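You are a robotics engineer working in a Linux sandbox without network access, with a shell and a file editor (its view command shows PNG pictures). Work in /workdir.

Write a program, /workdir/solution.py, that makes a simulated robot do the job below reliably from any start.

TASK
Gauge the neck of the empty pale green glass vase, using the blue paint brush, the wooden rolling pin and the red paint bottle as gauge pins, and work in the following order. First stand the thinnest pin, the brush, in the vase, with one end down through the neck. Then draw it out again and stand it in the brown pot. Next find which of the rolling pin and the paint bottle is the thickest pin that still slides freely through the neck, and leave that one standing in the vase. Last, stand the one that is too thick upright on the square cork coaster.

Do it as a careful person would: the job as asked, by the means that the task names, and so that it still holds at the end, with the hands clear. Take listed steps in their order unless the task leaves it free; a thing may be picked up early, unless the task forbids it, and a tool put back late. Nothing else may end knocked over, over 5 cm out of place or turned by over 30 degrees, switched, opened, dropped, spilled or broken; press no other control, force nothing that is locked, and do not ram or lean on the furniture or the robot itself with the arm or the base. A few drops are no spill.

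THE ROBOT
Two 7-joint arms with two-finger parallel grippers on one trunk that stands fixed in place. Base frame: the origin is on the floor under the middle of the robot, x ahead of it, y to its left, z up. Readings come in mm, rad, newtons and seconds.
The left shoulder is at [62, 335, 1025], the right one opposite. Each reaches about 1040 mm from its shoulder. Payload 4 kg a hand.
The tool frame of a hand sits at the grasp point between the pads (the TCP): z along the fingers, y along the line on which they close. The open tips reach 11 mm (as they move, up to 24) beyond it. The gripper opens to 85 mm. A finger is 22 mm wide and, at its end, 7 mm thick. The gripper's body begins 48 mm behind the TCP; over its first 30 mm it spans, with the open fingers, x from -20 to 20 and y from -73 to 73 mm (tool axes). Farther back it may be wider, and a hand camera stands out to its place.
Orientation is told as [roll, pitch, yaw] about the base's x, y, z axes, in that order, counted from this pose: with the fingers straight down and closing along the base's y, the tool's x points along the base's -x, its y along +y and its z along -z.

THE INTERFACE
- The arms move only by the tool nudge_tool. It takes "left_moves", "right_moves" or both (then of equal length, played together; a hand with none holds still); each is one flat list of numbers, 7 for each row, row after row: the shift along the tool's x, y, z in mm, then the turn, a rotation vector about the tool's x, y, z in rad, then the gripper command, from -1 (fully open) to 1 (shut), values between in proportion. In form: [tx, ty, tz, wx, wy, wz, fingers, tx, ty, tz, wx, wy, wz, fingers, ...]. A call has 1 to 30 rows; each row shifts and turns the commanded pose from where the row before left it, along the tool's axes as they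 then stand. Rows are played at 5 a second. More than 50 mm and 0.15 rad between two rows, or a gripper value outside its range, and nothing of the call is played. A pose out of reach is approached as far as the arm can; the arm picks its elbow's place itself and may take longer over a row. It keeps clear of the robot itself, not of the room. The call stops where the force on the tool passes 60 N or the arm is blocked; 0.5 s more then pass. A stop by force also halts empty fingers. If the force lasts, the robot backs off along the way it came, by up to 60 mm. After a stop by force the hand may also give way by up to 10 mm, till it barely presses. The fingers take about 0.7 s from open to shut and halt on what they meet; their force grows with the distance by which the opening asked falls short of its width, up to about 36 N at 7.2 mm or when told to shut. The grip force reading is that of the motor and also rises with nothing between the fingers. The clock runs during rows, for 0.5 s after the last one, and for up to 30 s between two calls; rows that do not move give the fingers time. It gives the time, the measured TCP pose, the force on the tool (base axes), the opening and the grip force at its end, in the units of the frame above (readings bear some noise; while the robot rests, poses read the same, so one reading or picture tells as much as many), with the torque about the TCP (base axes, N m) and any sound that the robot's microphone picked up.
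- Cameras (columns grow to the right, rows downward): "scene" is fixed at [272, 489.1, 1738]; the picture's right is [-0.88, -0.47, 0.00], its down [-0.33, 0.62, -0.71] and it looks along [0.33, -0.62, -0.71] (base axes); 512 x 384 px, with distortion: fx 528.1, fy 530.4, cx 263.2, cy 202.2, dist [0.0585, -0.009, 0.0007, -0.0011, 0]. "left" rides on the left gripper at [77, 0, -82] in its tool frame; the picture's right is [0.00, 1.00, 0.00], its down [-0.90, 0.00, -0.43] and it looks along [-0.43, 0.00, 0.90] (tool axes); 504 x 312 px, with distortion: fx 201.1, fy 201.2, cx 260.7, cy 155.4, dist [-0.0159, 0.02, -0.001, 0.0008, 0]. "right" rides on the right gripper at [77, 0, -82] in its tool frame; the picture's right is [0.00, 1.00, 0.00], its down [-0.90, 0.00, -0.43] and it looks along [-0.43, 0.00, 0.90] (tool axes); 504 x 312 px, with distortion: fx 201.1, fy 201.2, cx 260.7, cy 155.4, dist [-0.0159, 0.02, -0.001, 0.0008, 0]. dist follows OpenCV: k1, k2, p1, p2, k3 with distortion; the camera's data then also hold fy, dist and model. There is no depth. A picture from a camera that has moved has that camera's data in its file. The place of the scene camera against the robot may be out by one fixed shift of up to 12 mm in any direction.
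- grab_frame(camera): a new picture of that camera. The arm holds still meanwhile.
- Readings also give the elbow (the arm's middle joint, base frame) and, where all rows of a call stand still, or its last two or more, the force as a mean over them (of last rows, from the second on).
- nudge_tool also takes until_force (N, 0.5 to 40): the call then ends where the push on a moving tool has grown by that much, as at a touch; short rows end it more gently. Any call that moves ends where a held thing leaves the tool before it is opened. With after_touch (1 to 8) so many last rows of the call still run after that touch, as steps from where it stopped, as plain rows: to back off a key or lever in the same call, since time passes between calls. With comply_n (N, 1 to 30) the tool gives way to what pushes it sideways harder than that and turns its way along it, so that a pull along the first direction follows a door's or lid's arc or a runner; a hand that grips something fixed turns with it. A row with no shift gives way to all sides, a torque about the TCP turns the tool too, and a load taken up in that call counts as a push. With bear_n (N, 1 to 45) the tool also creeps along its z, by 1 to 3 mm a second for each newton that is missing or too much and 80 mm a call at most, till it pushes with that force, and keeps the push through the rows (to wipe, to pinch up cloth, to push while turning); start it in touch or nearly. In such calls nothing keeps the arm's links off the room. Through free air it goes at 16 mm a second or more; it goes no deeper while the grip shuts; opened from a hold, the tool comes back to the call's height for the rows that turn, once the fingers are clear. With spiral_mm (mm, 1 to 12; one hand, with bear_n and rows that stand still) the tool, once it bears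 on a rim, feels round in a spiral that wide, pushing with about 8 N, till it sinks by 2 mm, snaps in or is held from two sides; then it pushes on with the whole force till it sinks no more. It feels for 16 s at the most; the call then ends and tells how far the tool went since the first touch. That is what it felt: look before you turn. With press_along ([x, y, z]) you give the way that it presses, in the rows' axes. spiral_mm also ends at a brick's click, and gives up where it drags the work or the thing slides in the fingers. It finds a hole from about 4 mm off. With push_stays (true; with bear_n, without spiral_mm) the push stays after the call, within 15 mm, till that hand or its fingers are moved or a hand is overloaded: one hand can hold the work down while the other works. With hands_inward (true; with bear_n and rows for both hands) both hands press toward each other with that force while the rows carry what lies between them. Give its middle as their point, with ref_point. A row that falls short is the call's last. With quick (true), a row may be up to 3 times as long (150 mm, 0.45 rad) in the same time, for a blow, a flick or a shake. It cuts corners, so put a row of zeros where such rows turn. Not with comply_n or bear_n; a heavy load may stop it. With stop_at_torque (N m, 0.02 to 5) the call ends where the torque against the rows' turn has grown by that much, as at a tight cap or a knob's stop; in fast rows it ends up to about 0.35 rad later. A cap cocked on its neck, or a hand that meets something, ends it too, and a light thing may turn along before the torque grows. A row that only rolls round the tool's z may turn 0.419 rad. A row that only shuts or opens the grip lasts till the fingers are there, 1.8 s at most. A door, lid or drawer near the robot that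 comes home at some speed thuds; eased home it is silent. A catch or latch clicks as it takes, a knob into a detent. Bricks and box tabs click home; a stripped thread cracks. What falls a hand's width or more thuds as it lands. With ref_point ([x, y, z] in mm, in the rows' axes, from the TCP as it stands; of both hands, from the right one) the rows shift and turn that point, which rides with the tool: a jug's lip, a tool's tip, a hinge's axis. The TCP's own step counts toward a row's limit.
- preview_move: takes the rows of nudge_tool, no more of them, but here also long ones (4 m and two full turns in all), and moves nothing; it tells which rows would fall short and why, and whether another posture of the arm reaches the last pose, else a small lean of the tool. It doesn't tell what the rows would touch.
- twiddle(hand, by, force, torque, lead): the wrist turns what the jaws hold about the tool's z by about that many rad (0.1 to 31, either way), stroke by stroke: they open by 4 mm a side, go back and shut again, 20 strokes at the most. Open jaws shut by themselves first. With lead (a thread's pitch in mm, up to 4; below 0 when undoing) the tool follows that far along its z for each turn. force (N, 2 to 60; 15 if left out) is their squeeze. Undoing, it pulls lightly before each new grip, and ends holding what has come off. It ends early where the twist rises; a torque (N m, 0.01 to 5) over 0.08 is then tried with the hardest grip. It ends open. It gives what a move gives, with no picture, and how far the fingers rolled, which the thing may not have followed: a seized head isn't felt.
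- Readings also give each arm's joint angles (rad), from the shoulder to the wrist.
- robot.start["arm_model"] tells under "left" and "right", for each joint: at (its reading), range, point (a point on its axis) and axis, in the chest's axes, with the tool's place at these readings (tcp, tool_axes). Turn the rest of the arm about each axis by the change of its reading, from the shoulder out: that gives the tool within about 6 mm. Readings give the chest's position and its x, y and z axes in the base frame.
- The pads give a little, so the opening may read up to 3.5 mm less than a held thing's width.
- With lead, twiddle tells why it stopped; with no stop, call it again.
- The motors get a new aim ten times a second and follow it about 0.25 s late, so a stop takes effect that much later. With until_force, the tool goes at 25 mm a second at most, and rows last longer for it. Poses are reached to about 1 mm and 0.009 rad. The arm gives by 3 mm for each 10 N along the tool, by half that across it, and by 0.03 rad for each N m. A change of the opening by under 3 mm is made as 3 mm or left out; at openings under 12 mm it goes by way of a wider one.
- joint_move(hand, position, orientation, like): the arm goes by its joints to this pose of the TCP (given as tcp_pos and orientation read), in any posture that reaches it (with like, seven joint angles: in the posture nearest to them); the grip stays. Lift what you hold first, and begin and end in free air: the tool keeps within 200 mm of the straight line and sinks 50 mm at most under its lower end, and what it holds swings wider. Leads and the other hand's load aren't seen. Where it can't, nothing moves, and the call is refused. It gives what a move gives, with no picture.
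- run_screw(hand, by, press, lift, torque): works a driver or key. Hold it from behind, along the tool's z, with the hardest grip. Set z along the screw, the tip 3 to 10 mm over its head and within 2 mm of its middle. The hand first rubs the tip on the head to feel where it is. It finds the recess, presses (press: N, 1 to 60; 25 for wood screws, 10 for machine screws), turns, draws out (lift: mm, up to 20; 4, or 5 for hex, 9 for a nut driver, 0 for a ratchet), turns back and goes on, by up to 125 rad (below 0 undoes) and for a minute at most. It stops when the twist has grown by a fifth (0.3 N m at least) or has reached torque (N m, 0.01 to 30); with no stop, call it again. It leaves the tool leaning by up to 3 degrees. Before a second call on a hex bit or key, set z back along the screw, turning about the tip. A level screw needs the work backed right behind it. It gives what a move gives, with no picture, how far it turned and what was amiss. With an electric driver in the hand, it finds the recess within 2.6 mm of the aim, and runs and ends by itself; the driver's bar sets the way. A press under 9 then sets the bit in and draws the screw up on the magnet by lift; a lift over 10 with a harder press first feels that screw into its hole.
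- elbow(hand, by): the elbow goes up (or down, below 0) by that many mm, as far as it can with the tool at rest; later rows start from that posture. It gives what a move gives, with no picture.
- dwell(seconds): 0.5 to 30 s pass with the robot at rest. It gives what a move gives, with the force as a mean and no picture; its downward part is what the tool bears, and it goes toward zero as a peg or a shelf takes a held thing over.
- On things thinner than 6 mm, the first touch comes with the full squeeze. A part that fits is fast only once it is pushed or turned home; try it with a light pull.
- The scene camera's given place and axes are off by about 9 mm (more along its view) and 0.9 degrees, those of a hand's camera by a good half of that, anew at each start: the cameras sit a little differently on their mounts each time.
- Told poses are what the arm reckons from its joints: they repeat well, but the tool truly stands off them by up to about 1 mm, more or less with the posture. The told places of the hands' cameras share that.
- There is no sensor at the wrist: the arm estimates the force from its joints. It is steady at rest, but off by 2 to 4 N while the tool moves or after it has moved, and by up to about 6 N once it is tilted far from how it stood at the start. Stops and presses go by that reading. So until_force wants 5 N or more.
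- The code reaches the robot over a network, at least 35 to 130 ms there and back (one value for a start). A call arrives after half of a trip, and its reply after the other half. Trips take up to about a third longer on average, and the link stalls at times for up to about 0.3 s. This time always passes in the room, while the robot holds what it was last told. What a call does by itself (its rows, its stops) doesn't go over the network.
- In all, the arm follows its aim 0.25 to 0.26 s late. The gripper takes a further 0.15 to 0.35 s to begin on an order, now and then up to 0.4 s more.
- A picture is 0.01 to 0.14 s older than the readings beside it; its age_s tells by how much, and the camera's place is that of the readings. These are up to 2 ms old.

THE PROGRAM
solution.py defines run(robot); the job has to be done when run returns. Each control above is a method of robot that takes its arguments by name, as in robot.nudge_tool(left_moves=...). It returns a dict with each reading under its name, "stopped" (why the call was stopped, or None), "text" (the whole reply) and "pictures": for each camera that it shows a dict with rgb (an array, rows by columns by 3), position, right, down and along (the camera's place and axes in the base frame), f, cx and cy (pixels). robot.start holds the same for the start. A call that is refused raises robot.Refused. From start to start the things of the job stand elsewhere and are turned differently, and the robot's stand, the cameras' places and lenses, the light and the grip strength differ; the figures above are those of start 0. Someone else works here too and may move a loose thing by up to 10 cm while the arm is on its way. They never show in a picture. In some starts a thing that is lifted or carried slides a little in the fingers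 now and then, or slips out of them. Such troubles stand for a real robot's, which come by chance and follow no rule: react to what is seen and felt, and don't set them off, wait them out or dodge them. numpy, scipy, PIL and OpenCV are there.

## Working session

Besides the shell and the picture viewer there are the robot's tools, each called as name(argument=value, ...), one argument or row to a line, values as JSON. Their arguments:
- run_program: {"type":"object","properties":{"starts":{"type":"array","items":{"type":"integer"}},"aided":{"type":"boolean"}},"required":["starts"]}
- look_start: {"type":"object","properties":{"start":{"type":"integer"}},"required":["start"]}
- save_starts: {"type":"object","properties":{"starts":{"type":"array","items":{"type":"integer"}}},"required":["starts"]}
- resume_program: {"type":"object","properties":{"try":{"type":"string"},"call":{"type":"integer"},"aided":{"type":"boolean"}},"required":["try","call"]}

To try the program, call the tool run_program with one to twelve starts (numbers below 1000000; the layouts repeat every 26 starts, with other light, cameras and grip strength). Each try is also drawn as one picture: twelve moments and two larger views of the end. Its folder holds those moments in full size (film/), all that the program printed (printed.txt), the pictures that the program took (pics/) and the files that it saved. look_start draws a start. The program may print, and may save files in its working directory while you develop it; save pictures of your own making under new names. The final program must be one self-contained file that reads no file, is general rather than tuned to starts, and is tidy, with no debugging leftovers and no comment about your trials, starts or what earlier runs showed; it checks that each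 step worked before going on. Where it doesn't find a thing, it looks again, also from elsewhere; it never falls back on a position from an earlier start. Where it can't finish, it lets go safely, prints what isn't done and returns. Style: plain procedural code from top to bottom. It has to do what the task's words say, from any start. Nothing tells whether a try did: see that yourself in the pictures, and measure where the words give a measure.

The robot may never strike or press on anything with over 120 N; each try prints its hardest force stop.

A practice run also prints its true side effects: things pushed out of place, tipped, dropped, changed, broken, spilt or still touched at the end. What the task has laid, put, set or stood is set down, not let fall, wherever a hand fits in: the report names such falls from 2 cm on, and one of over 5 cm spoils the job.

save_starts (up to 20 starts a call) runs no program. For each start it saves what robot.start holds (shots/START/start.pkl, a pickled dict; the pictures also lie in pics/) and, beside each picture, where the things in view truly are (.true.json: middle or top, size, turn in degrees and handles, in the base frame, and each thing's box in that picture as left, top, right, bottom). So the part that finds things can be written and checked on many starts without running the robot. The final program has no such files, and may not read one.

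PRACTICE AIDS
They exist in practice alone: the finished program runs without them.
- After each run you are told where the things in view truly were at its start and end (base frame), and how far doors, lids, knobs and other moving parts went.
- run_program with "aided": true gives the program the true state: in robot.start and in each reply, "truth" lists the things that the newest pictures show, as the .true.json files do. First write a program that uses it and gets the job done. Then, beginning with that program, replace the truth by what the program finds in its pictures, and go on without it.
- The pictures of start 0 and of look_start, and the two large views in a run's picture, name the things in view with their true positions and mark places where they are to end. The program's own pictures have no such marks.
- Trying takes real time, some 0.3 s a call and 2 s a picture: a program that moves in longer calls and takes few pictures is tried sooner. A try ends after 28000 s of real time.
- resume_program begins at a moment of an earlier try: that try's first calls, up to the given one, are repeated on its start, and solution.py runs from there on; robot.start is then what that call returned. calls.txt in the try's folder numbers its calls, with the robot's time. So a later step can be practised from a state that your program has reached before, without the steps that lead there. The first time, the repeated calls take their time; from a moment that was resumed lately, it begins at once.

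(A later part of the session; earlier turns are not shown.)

View /workdir/dev/v.png

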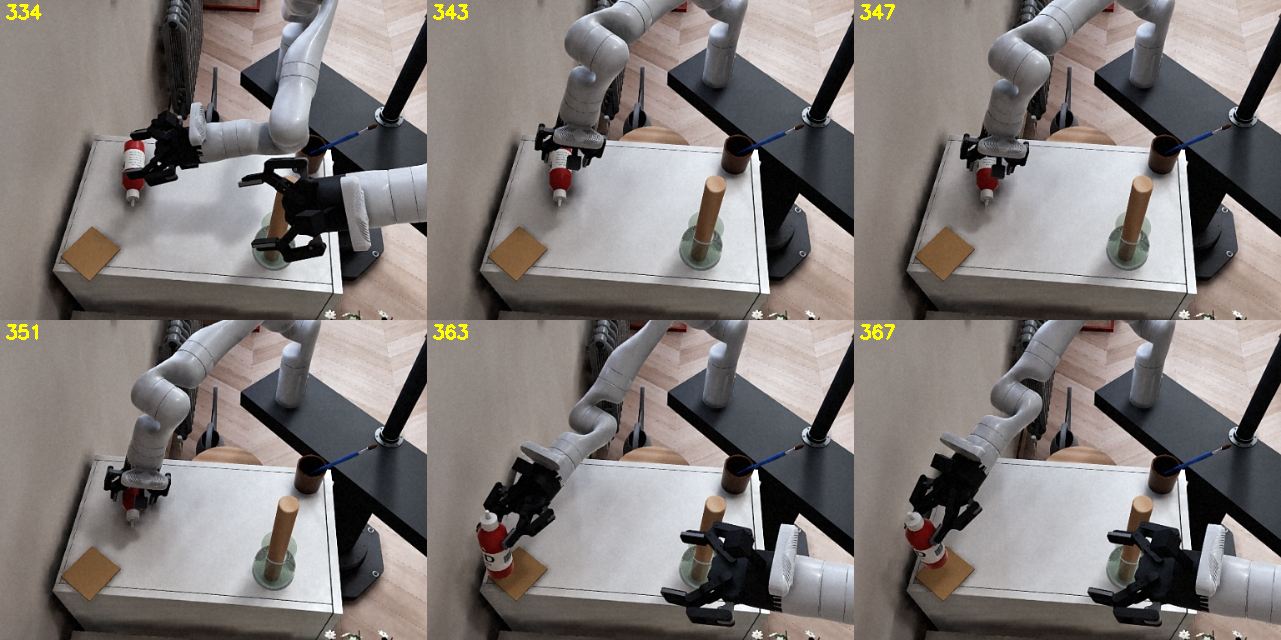

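run_program(
  starts=[89,90,91,92,93,94,95,96,97,98,99,100],
)

```text
start 89: the program ran to its end; ended at 489 s after 326 calls; force stops 0; side effects: none; picture: runs/023_start89/film.png
truly, at the start (base frame, mm): paint brush middle [735.0, -96.0, 934.0], turned -131.0 degrees; daisy vase top [577.0, 164.0, 935.0], turned -80.0 degrees; rolling pin middle [667.0, -68.0, 947.0], turned 47.0 degrees; paint bottle middle [798.0, -197.0, 1016.0], turned -127.0 degrees; cork coaster middle [907.0, -154.0, 932.0], turned 21.0 degrees; glazed pot middle [439.0, -30.0, 965.0], turned -145.0 degrees; daisy vase middle [577.0, 164.0, 998.0], turned -80.0 degrees
truly, at the end (base frame, mm): paint brush middle [414.0, 9.0, 1028.0], turned 123.0 degrees; daisy vase top [577.0, 164.0, 935.0], turned -80.0 degrees; pinch pot top [439.0, -30.0, 935.0], turned -145.0 degrees; rolling pin middle [577.0, 166.0, 1075.0], turned 61.0 degrees; paint bottle middle [908.0, -154.0, 1020.0], turned -97.0 degrees; cork coaster middle [907.0, -155.0, 932.0], turned 21.0 degrees; glazed pot middle [439.0, -30.0, 965.0], turned -145.0 degrees; daisy vase middle [577.0, 164.0, 998.0], turned -80.0 degrees
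Done: find the things.
Done: stand the brush in the vase.
Done: draw the brush out and stand it in the pot.
The bottle is too thick: the neck stops it 13 mm down.
Done: try the bottle in the neck.
Done: put the bottle aside.
Done: slide the rolling pin through the neck and leave it in the vase.
Done: stand the bottle on the coaster.
Done: check the result with the hands clear.

start 90: the program ran to its end; ended at 602 s after 400 calls; force stops 0; side effects: none; picture: runs/023_start90/film.png
truly, at the start (base frame, mm): paint brush middle [653.0, -22.0, 934.0], turned 47.0 degrees; daisy vase top [667.0, 213.0, 935.0], turned 7.0 degrees; pinch pot top [527.0, 79.0, 935.0], turned 155.0 degrees; rolling pin middle [742.0, -35.0, 947.0], turned 45.0 degrees; paint bottle middle [767.0, -230.0, 1016.0], turned -180.0 degrees; cork coaster middle [858.0, -105.0, 932.0], turned 39.0 degrees; glazed pot middle [527.0, 79.0, 965.0], turned 155.0 degrees; daisy vase middle [667.0, 213.0, 998.0], turned 7.0 degrees
truly, at the end (base frame, mm): paint brush middle [506.0, 120.0, 1030.0], turned -62.0 degrees; daisy vase top [667.0, 213.0, 935.0], turned 7.0 degrees; pinch pot top [527.0, 79.0, 935.0], turned 155.0 degrees; rolling pin middle [666.0, 212.0, 1075.0], turned 129.0 degrees; paint bottle middle [861.0, -103.0, 1020.0], turned -150.0 degrees; cork coaster middle [858.0, -105.0, 932.0], turned 39.0 degrees; glazed pot middle [527.0, 79.0, 965.0], turned 155.0 degrees; daisy vase middle [667.0, 213.0, 998.0], turned 7.0 degrees
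Done: find the things.
Mishap: the brush slipped out of the fingers.
Mishap: the brush has moved.
Mishap: the brush slipped out of the fingers.
Done: stand the brush in the vase.
Done: draw the brush out and stand it in the pot.
The bottle is too thick: the neck stops it 15 mm down.
Done: try the bottle in the neck.
Done: put the bottle aside.
Done: slide the rolling pin through the neck and leave it in the vase.
Done: stand the bottle on the coaster.
Done: check the result with the hands clear.

start 91: the program ran to its end; ended at 519 s after 352 calls; force stops 0; side effects: none; picture: runs/023_start91/film.png
truly, at the start (base frame, mm): paint brush middle [679.0, 28.0, 934.0], turned 45.0 degrees; daisy vase top [598.0, 159.0, 935.0], turned -86.0 degrees; pinch pot top [540.0, -1.0, 935.0], turned -141.0 degrees; rolling pin middle [745.0, 4.0, 947.0], turned 55.0 degrees; paint bottle middle [905.0, 31.0, 1016.0], turned 82.0 degrees; cork coaster middle [915.0, -119.0, 932.0], turned -53.0 degrees; glazed pot middle [540.0, -1.0, 965.0], turned -141.0 degrees; daisy vase middle [598.0, 159.0, 998.0], turned -86.0 degrees
truly, at the end (base frame, mm): paint brush middle [587.0, -5.0, 1027.0], turned -5.0 degrees; daisy vase top [598.0, 159.0, 935.0], turned -86.0 degrees; pinch pot top [540.0, -1.0, 935.0], turned -141.0 degrees; rolling pin middle [599.0, 158.0, 1075.0], turned -29.0 degrees; paint bottle middle [917.0, -119.0, 1020.0], turned 59.0 degrees; cork coaster middle [915.0, -119.0, 932.0], turned -53.0 degrees; glazed pot middle [540.0, -1.0, 965.0], turned -141.0 degrees; daisy vase middle [598.0, 159.0, 998.0], turned -86.0 degrees
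Done: find the things.
Mishap: the rolling pin has moved.
Done: stand the brush in the vase.
Done: draw the brush out and stand it in the pot.
The bottle is too thick: the neck stops it 14 mm down.
Done: try the bottle in the neck.
Done: put the bottle aside.
Done: slide the rolling pin through the neck and leave it in the vase.
Done: stand the bottle on the coaster.
Done: check the result with the hands clear.

start 92: the program ran to its end; ended at 474 s after 319 calls; force stops 0; side effects: none; picture: runs/023_start92/film.png
truly, at the start (base frame, mm): paint brush middle [588.0, -91.0, 934.0], turned -65.0 degrees; daisy vase top [618.0, 146.0, 935.0], turned 72.0 degrees; pinch pot top [445.0, 123.0, 935.0], turned 109.0 degrees; rolling pin middle [738.0, 37.0, 947.0], turned 49.0 degrees; paint bottle middle [858.0, -36.0, 1016.0], turned 73.0 degrees; cork coaster middle [809.0, -182.0, 932.0], turned 126.0 degrees; glazed pot middle [445.0, 123.0, 965.0], turned 109.0 degrees; daisy vase middle [618.0, 146.0, 998.0], turned 72.0 degrees
truly, at the end (base frame, mm): paint brush middle [422.0, 162.0, 1029.0], turned 120.0 degrees; daisy vase top [618.0, 146.0, 935.0], turned 72.0 degrees; pinch pot top [446.0, 123.0, 935.0], turned 109.0 degrees; rolling pin middle [619.0, 146.0, 1075.0], turned 30.0 degrees; paint bottle middle [810.0, -183.0, 1020.0], turned 41.0 degrees; cork coaster middle [809.0, -182.0, 932.0], turned 126.0 degrees; glazed pot middle [446.0, 123.0, 965.0], turned 109.0 degrees; daisy vase middle [618.0, 146.0, 998.0], turned 72.0 degrees
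Done: find the things.
Done: stand the brush in the vase.
Done: draw the brush out and stand it in the pot.
The bottle is too thick: the neck stops it 14 mm down.
Done: try the bottle in the neck.
Done: put the bottle aside.
Done: slide the rolling pin through the neck and leave it in the vase.
Done: stand the bottle on the coaster.
Done: check the result with the hands clear.

start 93: the program ran to its end; ended at 484 s after 326 calls; force stops 0; side effects: none; picture: runs/023_start93/film.png
truly, at the start (base frame, mm): paint brush middle [660.0, 86.0, 934.0], turned 41.0 degrees; daisy vase top [526.0, 124.0, 935.0], turned -54.0 degrees; rolling pin middle [655.0, -25.0, 947.0], turned -134.0 degrees; paint bottle middle [891.0, -165.0, 1016.0], turned 92.0 degrees; cork coaster middle [829.0, -12.0, 932.0], turned 116.0 degrees; grass plant middle [396.0, 822.0, 1146.0], turned -45.0 degrees; glazed pot middle [511.0, -23.0, 965.0], turned 159.0 degrees; daisy vase middle [526.0, 124.0, 998.0], turned -54.0 degrees
truly, at the end (base frame, mm): paint brush middle [556.0, -22.0, 1030.0], turned 1.0 degrees; daisy vase top [526.0, 125.0, 935.0], turned -55.0 degrees; pinch pot top [511.0, -23.0, 935.0], turned 159.0 degrees; rolling pin middle [526.0, 126.0, 1075.0], turned 48.0 degrees; paint bottle middle [830.0, -11.0, 1020.0], turned 123.0 degrees; cork coaster middle [829.0, -12.0, 932.0], turned 116.0 degrees; daisy vase middle [526.0, 125.0, 998.0], turned -55.0 degrees; glazed pot middle [511.0, -23.0, 965.0], turned 159.0 degrees
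Done: find the things.
Done: stand the brush in the vase.
Done: draw the brush out and stand it in the pot.
The bottle is too thick: the neck stops it 12 mm down.
Done: try the bottle in the neck.
Done: put the bottle aside.
Done: slide the rolling pin through the neck and leave it in the vase.
Done: stand the bottle on the coaster.
Done: check the result with the hands clear.

start 94: the program ran to its end; ended at 617 s after 431 calls; force stops 0; side effects: none; picture: runs/023_start94/film.png
truly, at the start (base frame, mm): paint brush middle [570.0, -45.0, 934.0], turned 42.0 degrees; daisy vase top [501.0, 111.0, 935.0], turned -33.0 degrees; pinch pot top [489.0, -24.0, 935.0], turned 34.0 degrees; rolling pin middle [707.0, -70.0, 947.0], turned 45.0 degrees; paint bottle middle [729.0, -251.0, 1016.0], turned -93.0 degrees; cork coaster middle [898.0, -126.0, 932.0], turned -143.0 degrees; daisy vase middle [501.0, 111.0, 998.0], turned -33.0 degrees; glazed pot middle [489.0, -24.0, 965.0], turned 34.0 degrees; bunch of daisies middle [694.0, 424.0, 948.0], turned -45.0 degrees
truly, at the end (base frame, mm): paint brush middle [534.0, -24.0, 1029.0], turned -1.0 degrees; daisy vase top [501.0, 111.0, 935.0], turned -33.0 degrees; rolling pin middle [500.0, 111.0, 1075.0], turned 60.0 degrees; paint bottle middle [898.0, -125.0, 1020.0], turned -51.0 degrees; cork coaster middle [898.0, -126.0, 932.0], turned -143.0 degrees; daisy vase middle [501.0, 111.0, 998.0], turned -33.0 degrees; glazed pot middle [489.0, -24.0, 965.0], turned 34.0 degrees; bunch of daisies middle [694.0, 424.0, 948.0], turned -45.0 degrees
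Done: find the things.
Mishap: the rolling pin has moved.
Mishap: the fingers did not close on the brush.
Done: stand the brush in the vase.
Done: draw the brush out and stand it in the pot.
Mishap: the bottle slipped out of the fingers.
The bottle is too thick: the neck stops it 13 mm down.
Done: try the bottle in the neck.
Done: put the bottle aside.
Mishap: the rolling pin has shifted in the fingers.
Done: slide the rolling pin through the neck and leave it in the vase.
Mishap: the bottle slipped out of the fingers.
Done: stand the bottle on the coaster.
Done: check the result with the hands clear.

start 95: the program ran to its end; ended at 496 s after 345 calls; force stops 0; side effects: none; picture: runs/023_start95/film.png
truly, at the start (base frame, mm): paint brush middle [709.0, -70.0, 934.0], turned -135.0 degrees; daisy vase top [641.0, 181.0, 935.0], turned 46.0 degrees; pinch pot top [553.0, -70.0, 935.0], turned 100.0 degrees; rolling pin middle [743.0, -106.0, 947.0], turned 45.0 degrees; paint bottle middle [707.0, -303.0, 1016.0], turned 168.0 degrees; cork coaster middle [777.0, -186.0, 932.0], turned -144.0 degrees; glazed pot middle [553.0, -70.0, 965.0], turned 100.0 degrees; daisy vase middle [641.0, 181.0, 998.0], turned 46.0 degrees
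truly, at the end (base frame, mm): paint brush middle [576.0, -32.0, 1028.0], turned 62.0 degrees; daisy vase top [641.0, 181.0, 935.0], turned 46.0 degrees; pinch pot top [553.0, -72.0, 935.0], turned 100.0 degrees; rolling pin middle [640.0, 180.0, 1075.0], turned 86.0 degrees; paint bottle middle [779.0, -185.0, 1020.0], turned -169.0 degrees; cork coaster middle [777.0, -186.0, 932.0], turned -144.0 degrees; glazed pot middle [553.0, -72.0, 965.0], turned 100.0 degrees; daisy vase middle [641.0, 181.0, 998.0], turned 46.0 degrees
Done: find the things.
Done: stand the brush in the vase.
Done: draw the brush out and stand it in the pot.
The bottle is too thick: the neck stops it 12 mm down.
Done: try the bottle in the neck.
Done: put the bottle aside.
Done: slide the rolling pin through the neck and leave it in the vase.
Done: stand the bottle on the coaster.
Done: check the result with the hands clear.

start 96: the program ran to its end; ended at 543 s after 373 calls; force stops 0; side effects: none; picture: runs/023_start96/film.png
truly, at the start (base frame, mm): paint brush middle [595.0, -51.0, 934.0], turned 46.0 degrees; daisy vase top [671.0, 148.0, 935.0], turned -133.0 degrees; rolling pin middle [670.0, -44.0, 947.0], turned 44.0 degrees; paint bottle middle [769.0, -238.0, 1016.0], turned -130.0 degrees; cork coaster middle [911.0, -117.0, 932.0], turned -60.0 degrees; glazed pot middle [580.0, 82.0, 965.0], turned 1.0 degrees; daisy vase middle [671.0, 148.0, 998.0], turned -133.0 degrees
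truly, at the end (base frame, mm): paint brush middle [559.0, 122.0, 1029.0], turned 118.0 degrees; daisy vase top [671.0, 148.0, 935.0], turned -133.0 degrees; pinch pot top [580.0, 82.0, 935.0], turned 1.0 degrees; rolling pin middle [670.0, 148.0, 1075.0], turned 129.0 degrees; paint bottle middle [913.0, -117.0, 1020.0], turned -120.0 degrees; cork coaster middle [911.0, -117.0, 932.0], turned -60.0 degrees; glazed pot middle [580.0, 82.0, 965.0], turned 1.0 degrees; daisy vase middle [671.0, 148.0, 998.0], turned -133.0 degrees
Done: find the things.
Done: stand the brush in the vase.
Done: draw the brush out and stand it in the pot.
Mishap: the bottle slipped out of the fingers.
Mishap: the bottle slipped out of the fingers.
The bottle is too thick: the neck stops it 13 mm down.
Done: try the bottle in the neck.
Done: put the bottle aside.
Done: slide the rolling pin through the neck and leave it in the vase.
Done: stand the bottle on the coaster.
Done: check the result with the hands clear.

start 97: the program ran to its end; ended at 484 s after 324 calls; force stops 0; side effects: none; picture: runs/023_start97/film.png
truly, at the start (base frame, mm): paint brush middle [528.0, 25.0, 934.0], turned 59.0 degrees; daisy vase top [626.0, 187.0, 935.0], turned 52.0 degrees; pinch pot top [395.0, 74.0, 935.0], turned -172.0 degrees; rolling pin middle [780.0, -39.0, 947.0], turned 124.0 degrees; paint bottle middle [682.0, -177.0, 1016.0], turned -129.0 degrees; cork coaster middle [702.0, -295.0, 932.0], turned -124.0 degrees; glazed pot middle [395.0, 74.0, 965.0], turned -172.0 degrees; daisy vase middle [626.0, 187.0, 998.0], turned 52.0 degrees
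truly, at the end (base frame, mm): paint brush middle [374.0, 114.0, 1029.0], turned 121.0 degrees; daisy vase top [626.0, 187.0, 935.0], turned 52.0 degrees; pinch pot top [395.0, 74.0, 935.0], turned -172.0 degrees; rolling pin middle [627.0, 187.0, 1075.0], turned -63.0 degrees; paint bottle middle [703.0, -295.0, 1020.0], turned -157.0 degrees; cork coaster middle [702.0, -295.0, 932.0], turned -124.0 degrees; daisy vase middle [626.0, 187.0, 998.0], turned 52.0 degrees; glazed pot middle [395.0, 74.0, 965.0], turned -172.0 degrees; bunch of daisies middle [659.0, 459.0, 948.0], turned -45.0 degrees
Done: find the things.
Done: stand the brush in the vase.
Done: draw the brush out and stand it in the pot.
The bottle is too thick: the neck stops it 14 mm down.
Done: try the bottle in the neck.
Done: put the bottle aside.
Done: slide the rolling pin through the neck and leave it in the vase.
Done: stand the bottle on the coaster.
Done: check the result with the hands clear.

start 98: the program ran to its end; ended at 455 s after 318 calls; force stops 0; side effects: none; picture: runs/023_start98/film.png
truly, at the start (base frame, mm): paint brush middle [562.0, 2.0, 934.0], turned 72.0 degrees; daisy vase top [642.0, 214.0, 935.0], turned -60.0 degrees; pinch pot top [484.0, 179.0, 935.0], turned -32.0 degrees; rolling pin middle [707.0, 0.0, 947.0], turned 45.0 degrees; paint bottle middle [722.0, -94.0, 1016.0], turned -29.0 degrees; cork coaster middle [837.0, -65.0, 932.0], turned 68.0 degrees; glazed pot middle [484.0, 179.0, 965.0], turned -32.0 degrees; daisy vase middle [642.0, 214.0, 998.0], turned -60.0 degrees; bunch of daisies middle [694.0, 495.0, 948.0], turned -45.0 degrees
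truly, at the end (base frame, mm): paint brush middle [463.0, 219.0, 1029.0], turned 118.0 degrees; daisy vase top [642.0, 214.0, 935.0], turned -60.0 degrees; pinch pot top [484.0, 179.0, 935.0], turned -32.0 degrees; rolling pin middle [642.0, 215.0, 1075.0], turned -124.0 degrees; paint bottle middle [837.0, -65.0, 1020.0], turned -34.0 degrees; cork coaster middle [837.0, -65.0, 932.0], turned 68.0 degrees; glazed pot middle [484.0, 179.0, 965.0], turned -32.0 degrees; daisy vase middle [642.0, 214.0, 998.0], turned -60.0 degrees
Done: find the things.
Done: stand the brush in the vase.
Done: draw the brush out and stand it in the pot.
The bottle is too thick: the neck stops it 13 mm down.
Done: try the bottle in the neck.
Done: put the bottle aside.
Done: slide the rolling pin through the neck and leave it in the vase.
Done: stand the bottle on the coaster.
Done: check the result with the hands clear.

start 99: the program ran to its end; ended at 607 s after 367 calls; force stops 0; side effects: none; picture: runs/023_start99/film.png
truly, at the start (base frame, mm): paint brush middle [621.0, 55.0, 934.0], turned 45.0 degrees; daisy vase top [613.0, 199.0, 935.0], turned 72.0 degrees; pinch pot top [503.0, 98.0, 935.0], turned 107.0 degrees; rolling pin middle [658.0, -62.0, 947.0], turned -161.0 degrees; paint bottle middle [824.0, -243.0, 1016.0], turned -155.0 degrees; cork coaster middle [897.0, -131.0, 932.0], turned -9.0 degrees; glazed pot middle [503.0, 98.0, 965.0], turned 107.0 degrees; daisy vase middle [613.0, 199.0, 998.0], turned 72.0 degrees; bunch of daisies middle [729.0, 459.0, 948.0], turned -45.0 degrees
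truly, at the end (base frame, mm): paint brush middle [481.0, 139.0, 1030.0], turned -59.0 degrees; daisy vase top [613.0, 199.0, 935.0], turned 72.0 degrees; pinch pot top [503.0, 98.0, 935.0], turned 107.0 degrees; rolling pin middle [614.0, 200.0, 1075.0], turned -130.0 degrees; paint bottle middle [899.0, -131.0, 1020.0], turned -136.0 degrees; cork coaster middle [897.0, -131.0, 932.0], turned -9.0 degrees; glazed pot middle [503.0, 98.0, 965.0], turned 107.0 degrees; daisy vase middle [613.0, 199.0, 998.0], turned 72.0 degrees
Done: find the things.
Mishap: the brush slipped out of the fingers.
Done: stand the brush in the vase.
Done: draw the brush out and stand it in the pot.
The bottle is too thick: the neck stops it 15 mm down.
Done: try the bottle in the neck.
Done: put the bottle aside.
Done: slide the rolling pin through the neck and leave it in the vase.
Done: stand the bottle on the coaster.
Done: check the result with the hands clear.

start 100: the program ran to its end; ended at 454 s after 325 calls; force stops 0; side effects: none; picture: runs/023_start100/film.png
truly, at the start (base frame, mm): paint brush middle [498.0, -22.0, 934.0], turned 66.0 degrees; daisy vase top [556.0, 183.0, 935.0], turned 91.0 degrees; pinch pot top [411.0, 29.0, 935.0], turned 135.0 degrees; rolling pin middle [712.0, -114.0, 947.0], turned 123.0 degrees; paint bottle middle [727.0, -250.0, 1016.0], turned 132.0 degrees; cork coaster middle [827.0, -80.0, 932.0], turned -136.0 degrees; daisy vase middle [556.0, 183.0, 998.0], turned 91.0 degrees; glazed pot middle [411.0, 29.0, 965.0], turned 135.0 degrees; bunch of daisies middle [659.0, 460.0, 948.0], turned -45.0 degrees
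truly, at the end (base frame, mm): paint brush middle [389.0, 69.0, 1029.0], turned 122.0 degrees; daisy vase top [556.0, 183.0, 935.0], turned 91.0 degrees; pinch pot top [411.0, 29.0, 935.0], turned 135.0 degrees; rolling pin middle [556.0, 184.0, 1075.0], turned 17.0 degrees; paint bottle middle [828.0, -79.0, 1020.0], turned 147.0 degrees; cork coaster middle [827.0, -80.0, 932.0], turned -136.0 degrees; glazed pot middle [411.0, 29.0, 965.0], turned 135.0 degrees; daisy vase middle [556.0, 183.0, 998.0], turned 91.0 degrees
Done: find the things.
Done: stand the brush in the vase.
Done: draw the brush out and stand it in the pot.
The bottle is too thick: the neck stops it 14 mm down.
Done: try the bottle in the neck.
Done: put the bottle aside.
Mishap: the rolling pin has moved.
Done: slide the rolling pin through the neck and leave it in the vase.
Done: stand the bottle on the coaster.
Done: check the result with the hands clear.
```

View /workdir/runs/023_start94/film.png

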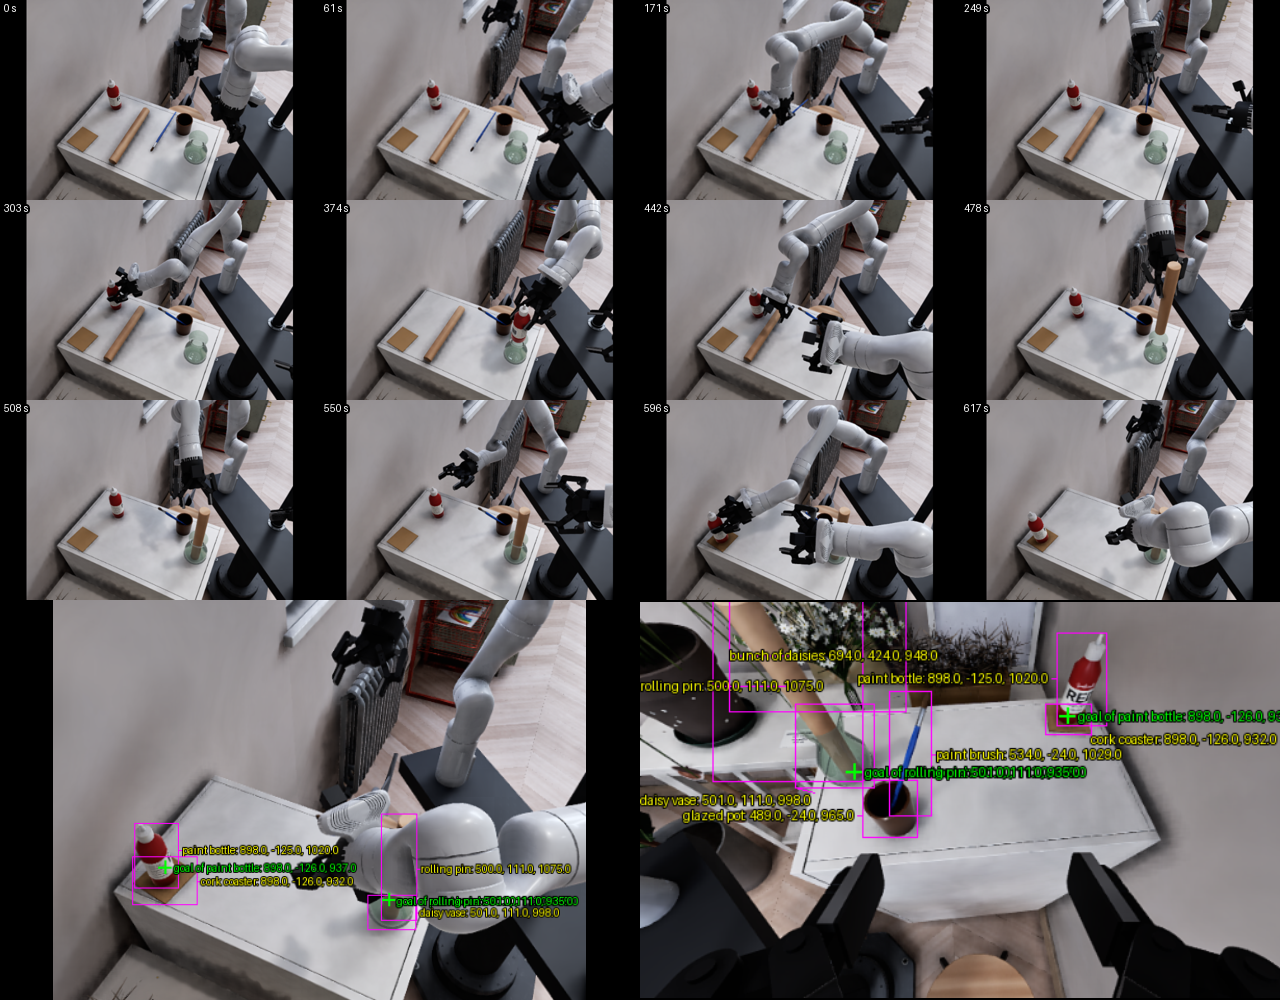

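```bash
cd /workdir && cmp solution.py runs/023_start100/solution.py && cmp solution.py runs/022_start76/solution.py && echo same; for r in runs/02[23]_start*; do grep -H Mishap $r/printed.txt; done | sed 's/runs\/02._//; s/\/printed.txt//' | sort -t: -k3 | awk -F: '{a[$3]=a[$3]" "$1} END{for(k in a) print k":"a[k]}'; grep -L 'Done: check the result' runs/02[23]_start*/printed.txt; grep -n '#' solution.py | grep -v -- '-----' | cut -c1-150
```

```text
same
 the brush has moved.: start90
 the fingers did not close on the brush.: start94
 the rolling pin has moved.: start100 start78 start80 start84 start87 start91 start94
 the rolling pin has shifted in the fingers.: start94
 the bottle slipped out of the fingers.: start86 start88 start94 start94 start96 start96
 the brush slipped out of the fingers.: start90 start90 start99
23:# Outlines of the round things, as (height, radius) from the foot up.
32:# The parts of each thing that show a telling colour, as colour and range of heights.
41:# Where the bottle's red shoulder ends at the label and the cap: height, radius, and whether downward or upward.
48:# The height and the inner radius of each vessel's narrowest opening.
50:# How far off the middle the brush's foot comes to rest, and how far the brush then leans.
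53:# Heights of the grasp over the pin's lower end, how far the TCP stays back from the pin's axis,
54:# and by how many degrees the fingers point toward that end.
58:# The same for a pin that is hard to get at and only has to be moved to a free spot.
63:# By how much the fingers open beyond a pin's width, as a rule and where room is short.
66:# How far a hand stays back from a grasp for its first and its second look, and how high it lifts.
68:# How high over a vessel's rim a pin's foot arrives and leaves.
70:# The bottle is too short to be lowered to the vase's floor; its foot is tried down to this height.
74:# The cabinet's frame sits in the middle of its top, with x toward the wall.
80:# The first views of the room in front: hand, spot looked at, distance, and heading, dip and roll in degrees.
87:# Forces in N that count as a sought touch and as running into something.
92:# The scatter of edges in pixels, and the most doubt in mm with which a thing counts as clearly seen.
94:# How freely a fit may shift a thing along and turn it about three axes.
1340:        # A hand rolled round the thin handle lifts one finger tip off it, unless the tips stand on their corners.
1418:        # The pads catch the thin handle below its middle only while their tips bear on the top.
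```

run_program(
  starts=[101,102,103],
)

```text
start 101: the program ran to its end; ended at 487 s after 329 calls; force stops 0; side effects: none; picture: runs/024_start101/film.png
truly, at the start (base frame, mm): paint brush middle [643.0, 64.0, 934.0], turned 45.0 degrees; daisy vase top [562.0, 248.0, 935.0], turned -153.0 degrees; pinch pot top [510.0, 124.0, 935.0], turned 66.0 degrees; rolling pin middle [757.0, 68.0, 947.0], turned -140.0 degrees; paint bottle middle [798.0, -206.0, 1016.0], turned 61.0 degrees; cork coaster middle [930.0, 4.0, 932.0], turned -119.0 degrees; glazed pot middle [510.0, 124.0, 965.0], turned 66.0 degrees; daisy vase middle [562.0, 248.0, 998.0], turned -153.0 degrees
truly, at the end (base frame, mm): paint brush middle [554.0, 123.0, 1029.0], turned -1.0 degrees; daisy vase top [562.0, 248.0, 935.0], turned -153.0 degrees; pinch pot top [509.0, 124.0, 935.0], turned 66.0 degrees; rolling pin middle [563.0, 248.0, 1075.0], turned -64.0 degrees; paint bottle middle [928.0, 3.0, 1020.0], turned 112.0 degrees; cork coaster middle [930.0, 4.0, 932.0], turned -119.0 degrees; daisy vase middle [562.0, 248.0, 998.0], turned -153.0 degrees; glazed pot middle [509.0, 124.0, 965.0], turned 66.0 degrees
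Done: find the things.
Done: stand the brush in the vase.
Done: draw the brush out and stand it in the pot.
The bottle is too thick: the neck stops it 13 mm down.
Done: try the bottle in the neck.
Done: put the bottle aside.
Done: slide the rolling pin through the neck and leave it in the vase.
Done: stand the bottle on the coaster.
Done: check the result with the hands clear.

start 102: the program ran to its end; ended at 512 s after 348 calls; force stops 0; side effects: none; picture: runs/024_start102/film.png
truly, at the start (base frame, mm): paint brush middle [572.0, 6.0, 934.0], turned -143.0 degrees; daisy vase top [561.0, 162.0, 935.0], turned 58.0 degrees; pinch pot top [516.0, 51.0, 935.0], turned -47.0 degrees; rolling pin middle [781.0, -163.0, 947.0], turned -45.0 degrees; paint bottle middle [767.0, -281.0, 1016.0], turned 107.0 degrees; cork coaster middle [738.0, 117.0, 932.0], turned 30.0 degrees; glazed pot middle [516.0, 51.0, 965.0], turned -47.0 degrees; daisy vase middle [561.0, 162.0, 998.0], turned 58.0 degrees
truly, at the end (base frame, mm): paint brush middle [469.0, 51.0, 1027.0], turned -180.0 degrees; daisy vase top [561.0, 162.0, 935.0], turned 58.0 degrees; pinch pot top [516.0, 51.0, 935.0], turned -47.0 degrees; rolling pin middle [560.0, 161.0, 1075.0], turned 155.0 degrees; paint bottle middle [739.0, 118.0, 1020.0], turned 158.0 degrees; cork coaster middle [738.0, 117.0, 932.0], turned 30.0 degrees; daisy vase middle [561.0, 162.0, 998.0], turned 58.0 degrees; glazed pot middle [516.0, 51.0, 965.0], turned -47.0 degrees; bunch of daisies middle [729.0, 459.0, 948.0], turned -45.0 degrees
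Done: find the things.
Mishap: the brush has moved.
Done: stand the brush in the vase.
Done: draw the brush out and stand it in the pot.
The bottle is too thick: the neck stops it 13 mm down.
Done: try the bottle in the neck.
Done: put the bottle aside.
Done: slide the rolling pin through the neck and leave it in the vase.
Done: stand the bottle on the coaster.
Done: check the result with the hands clear.

start 103: the simulator could not run this start; take another
```

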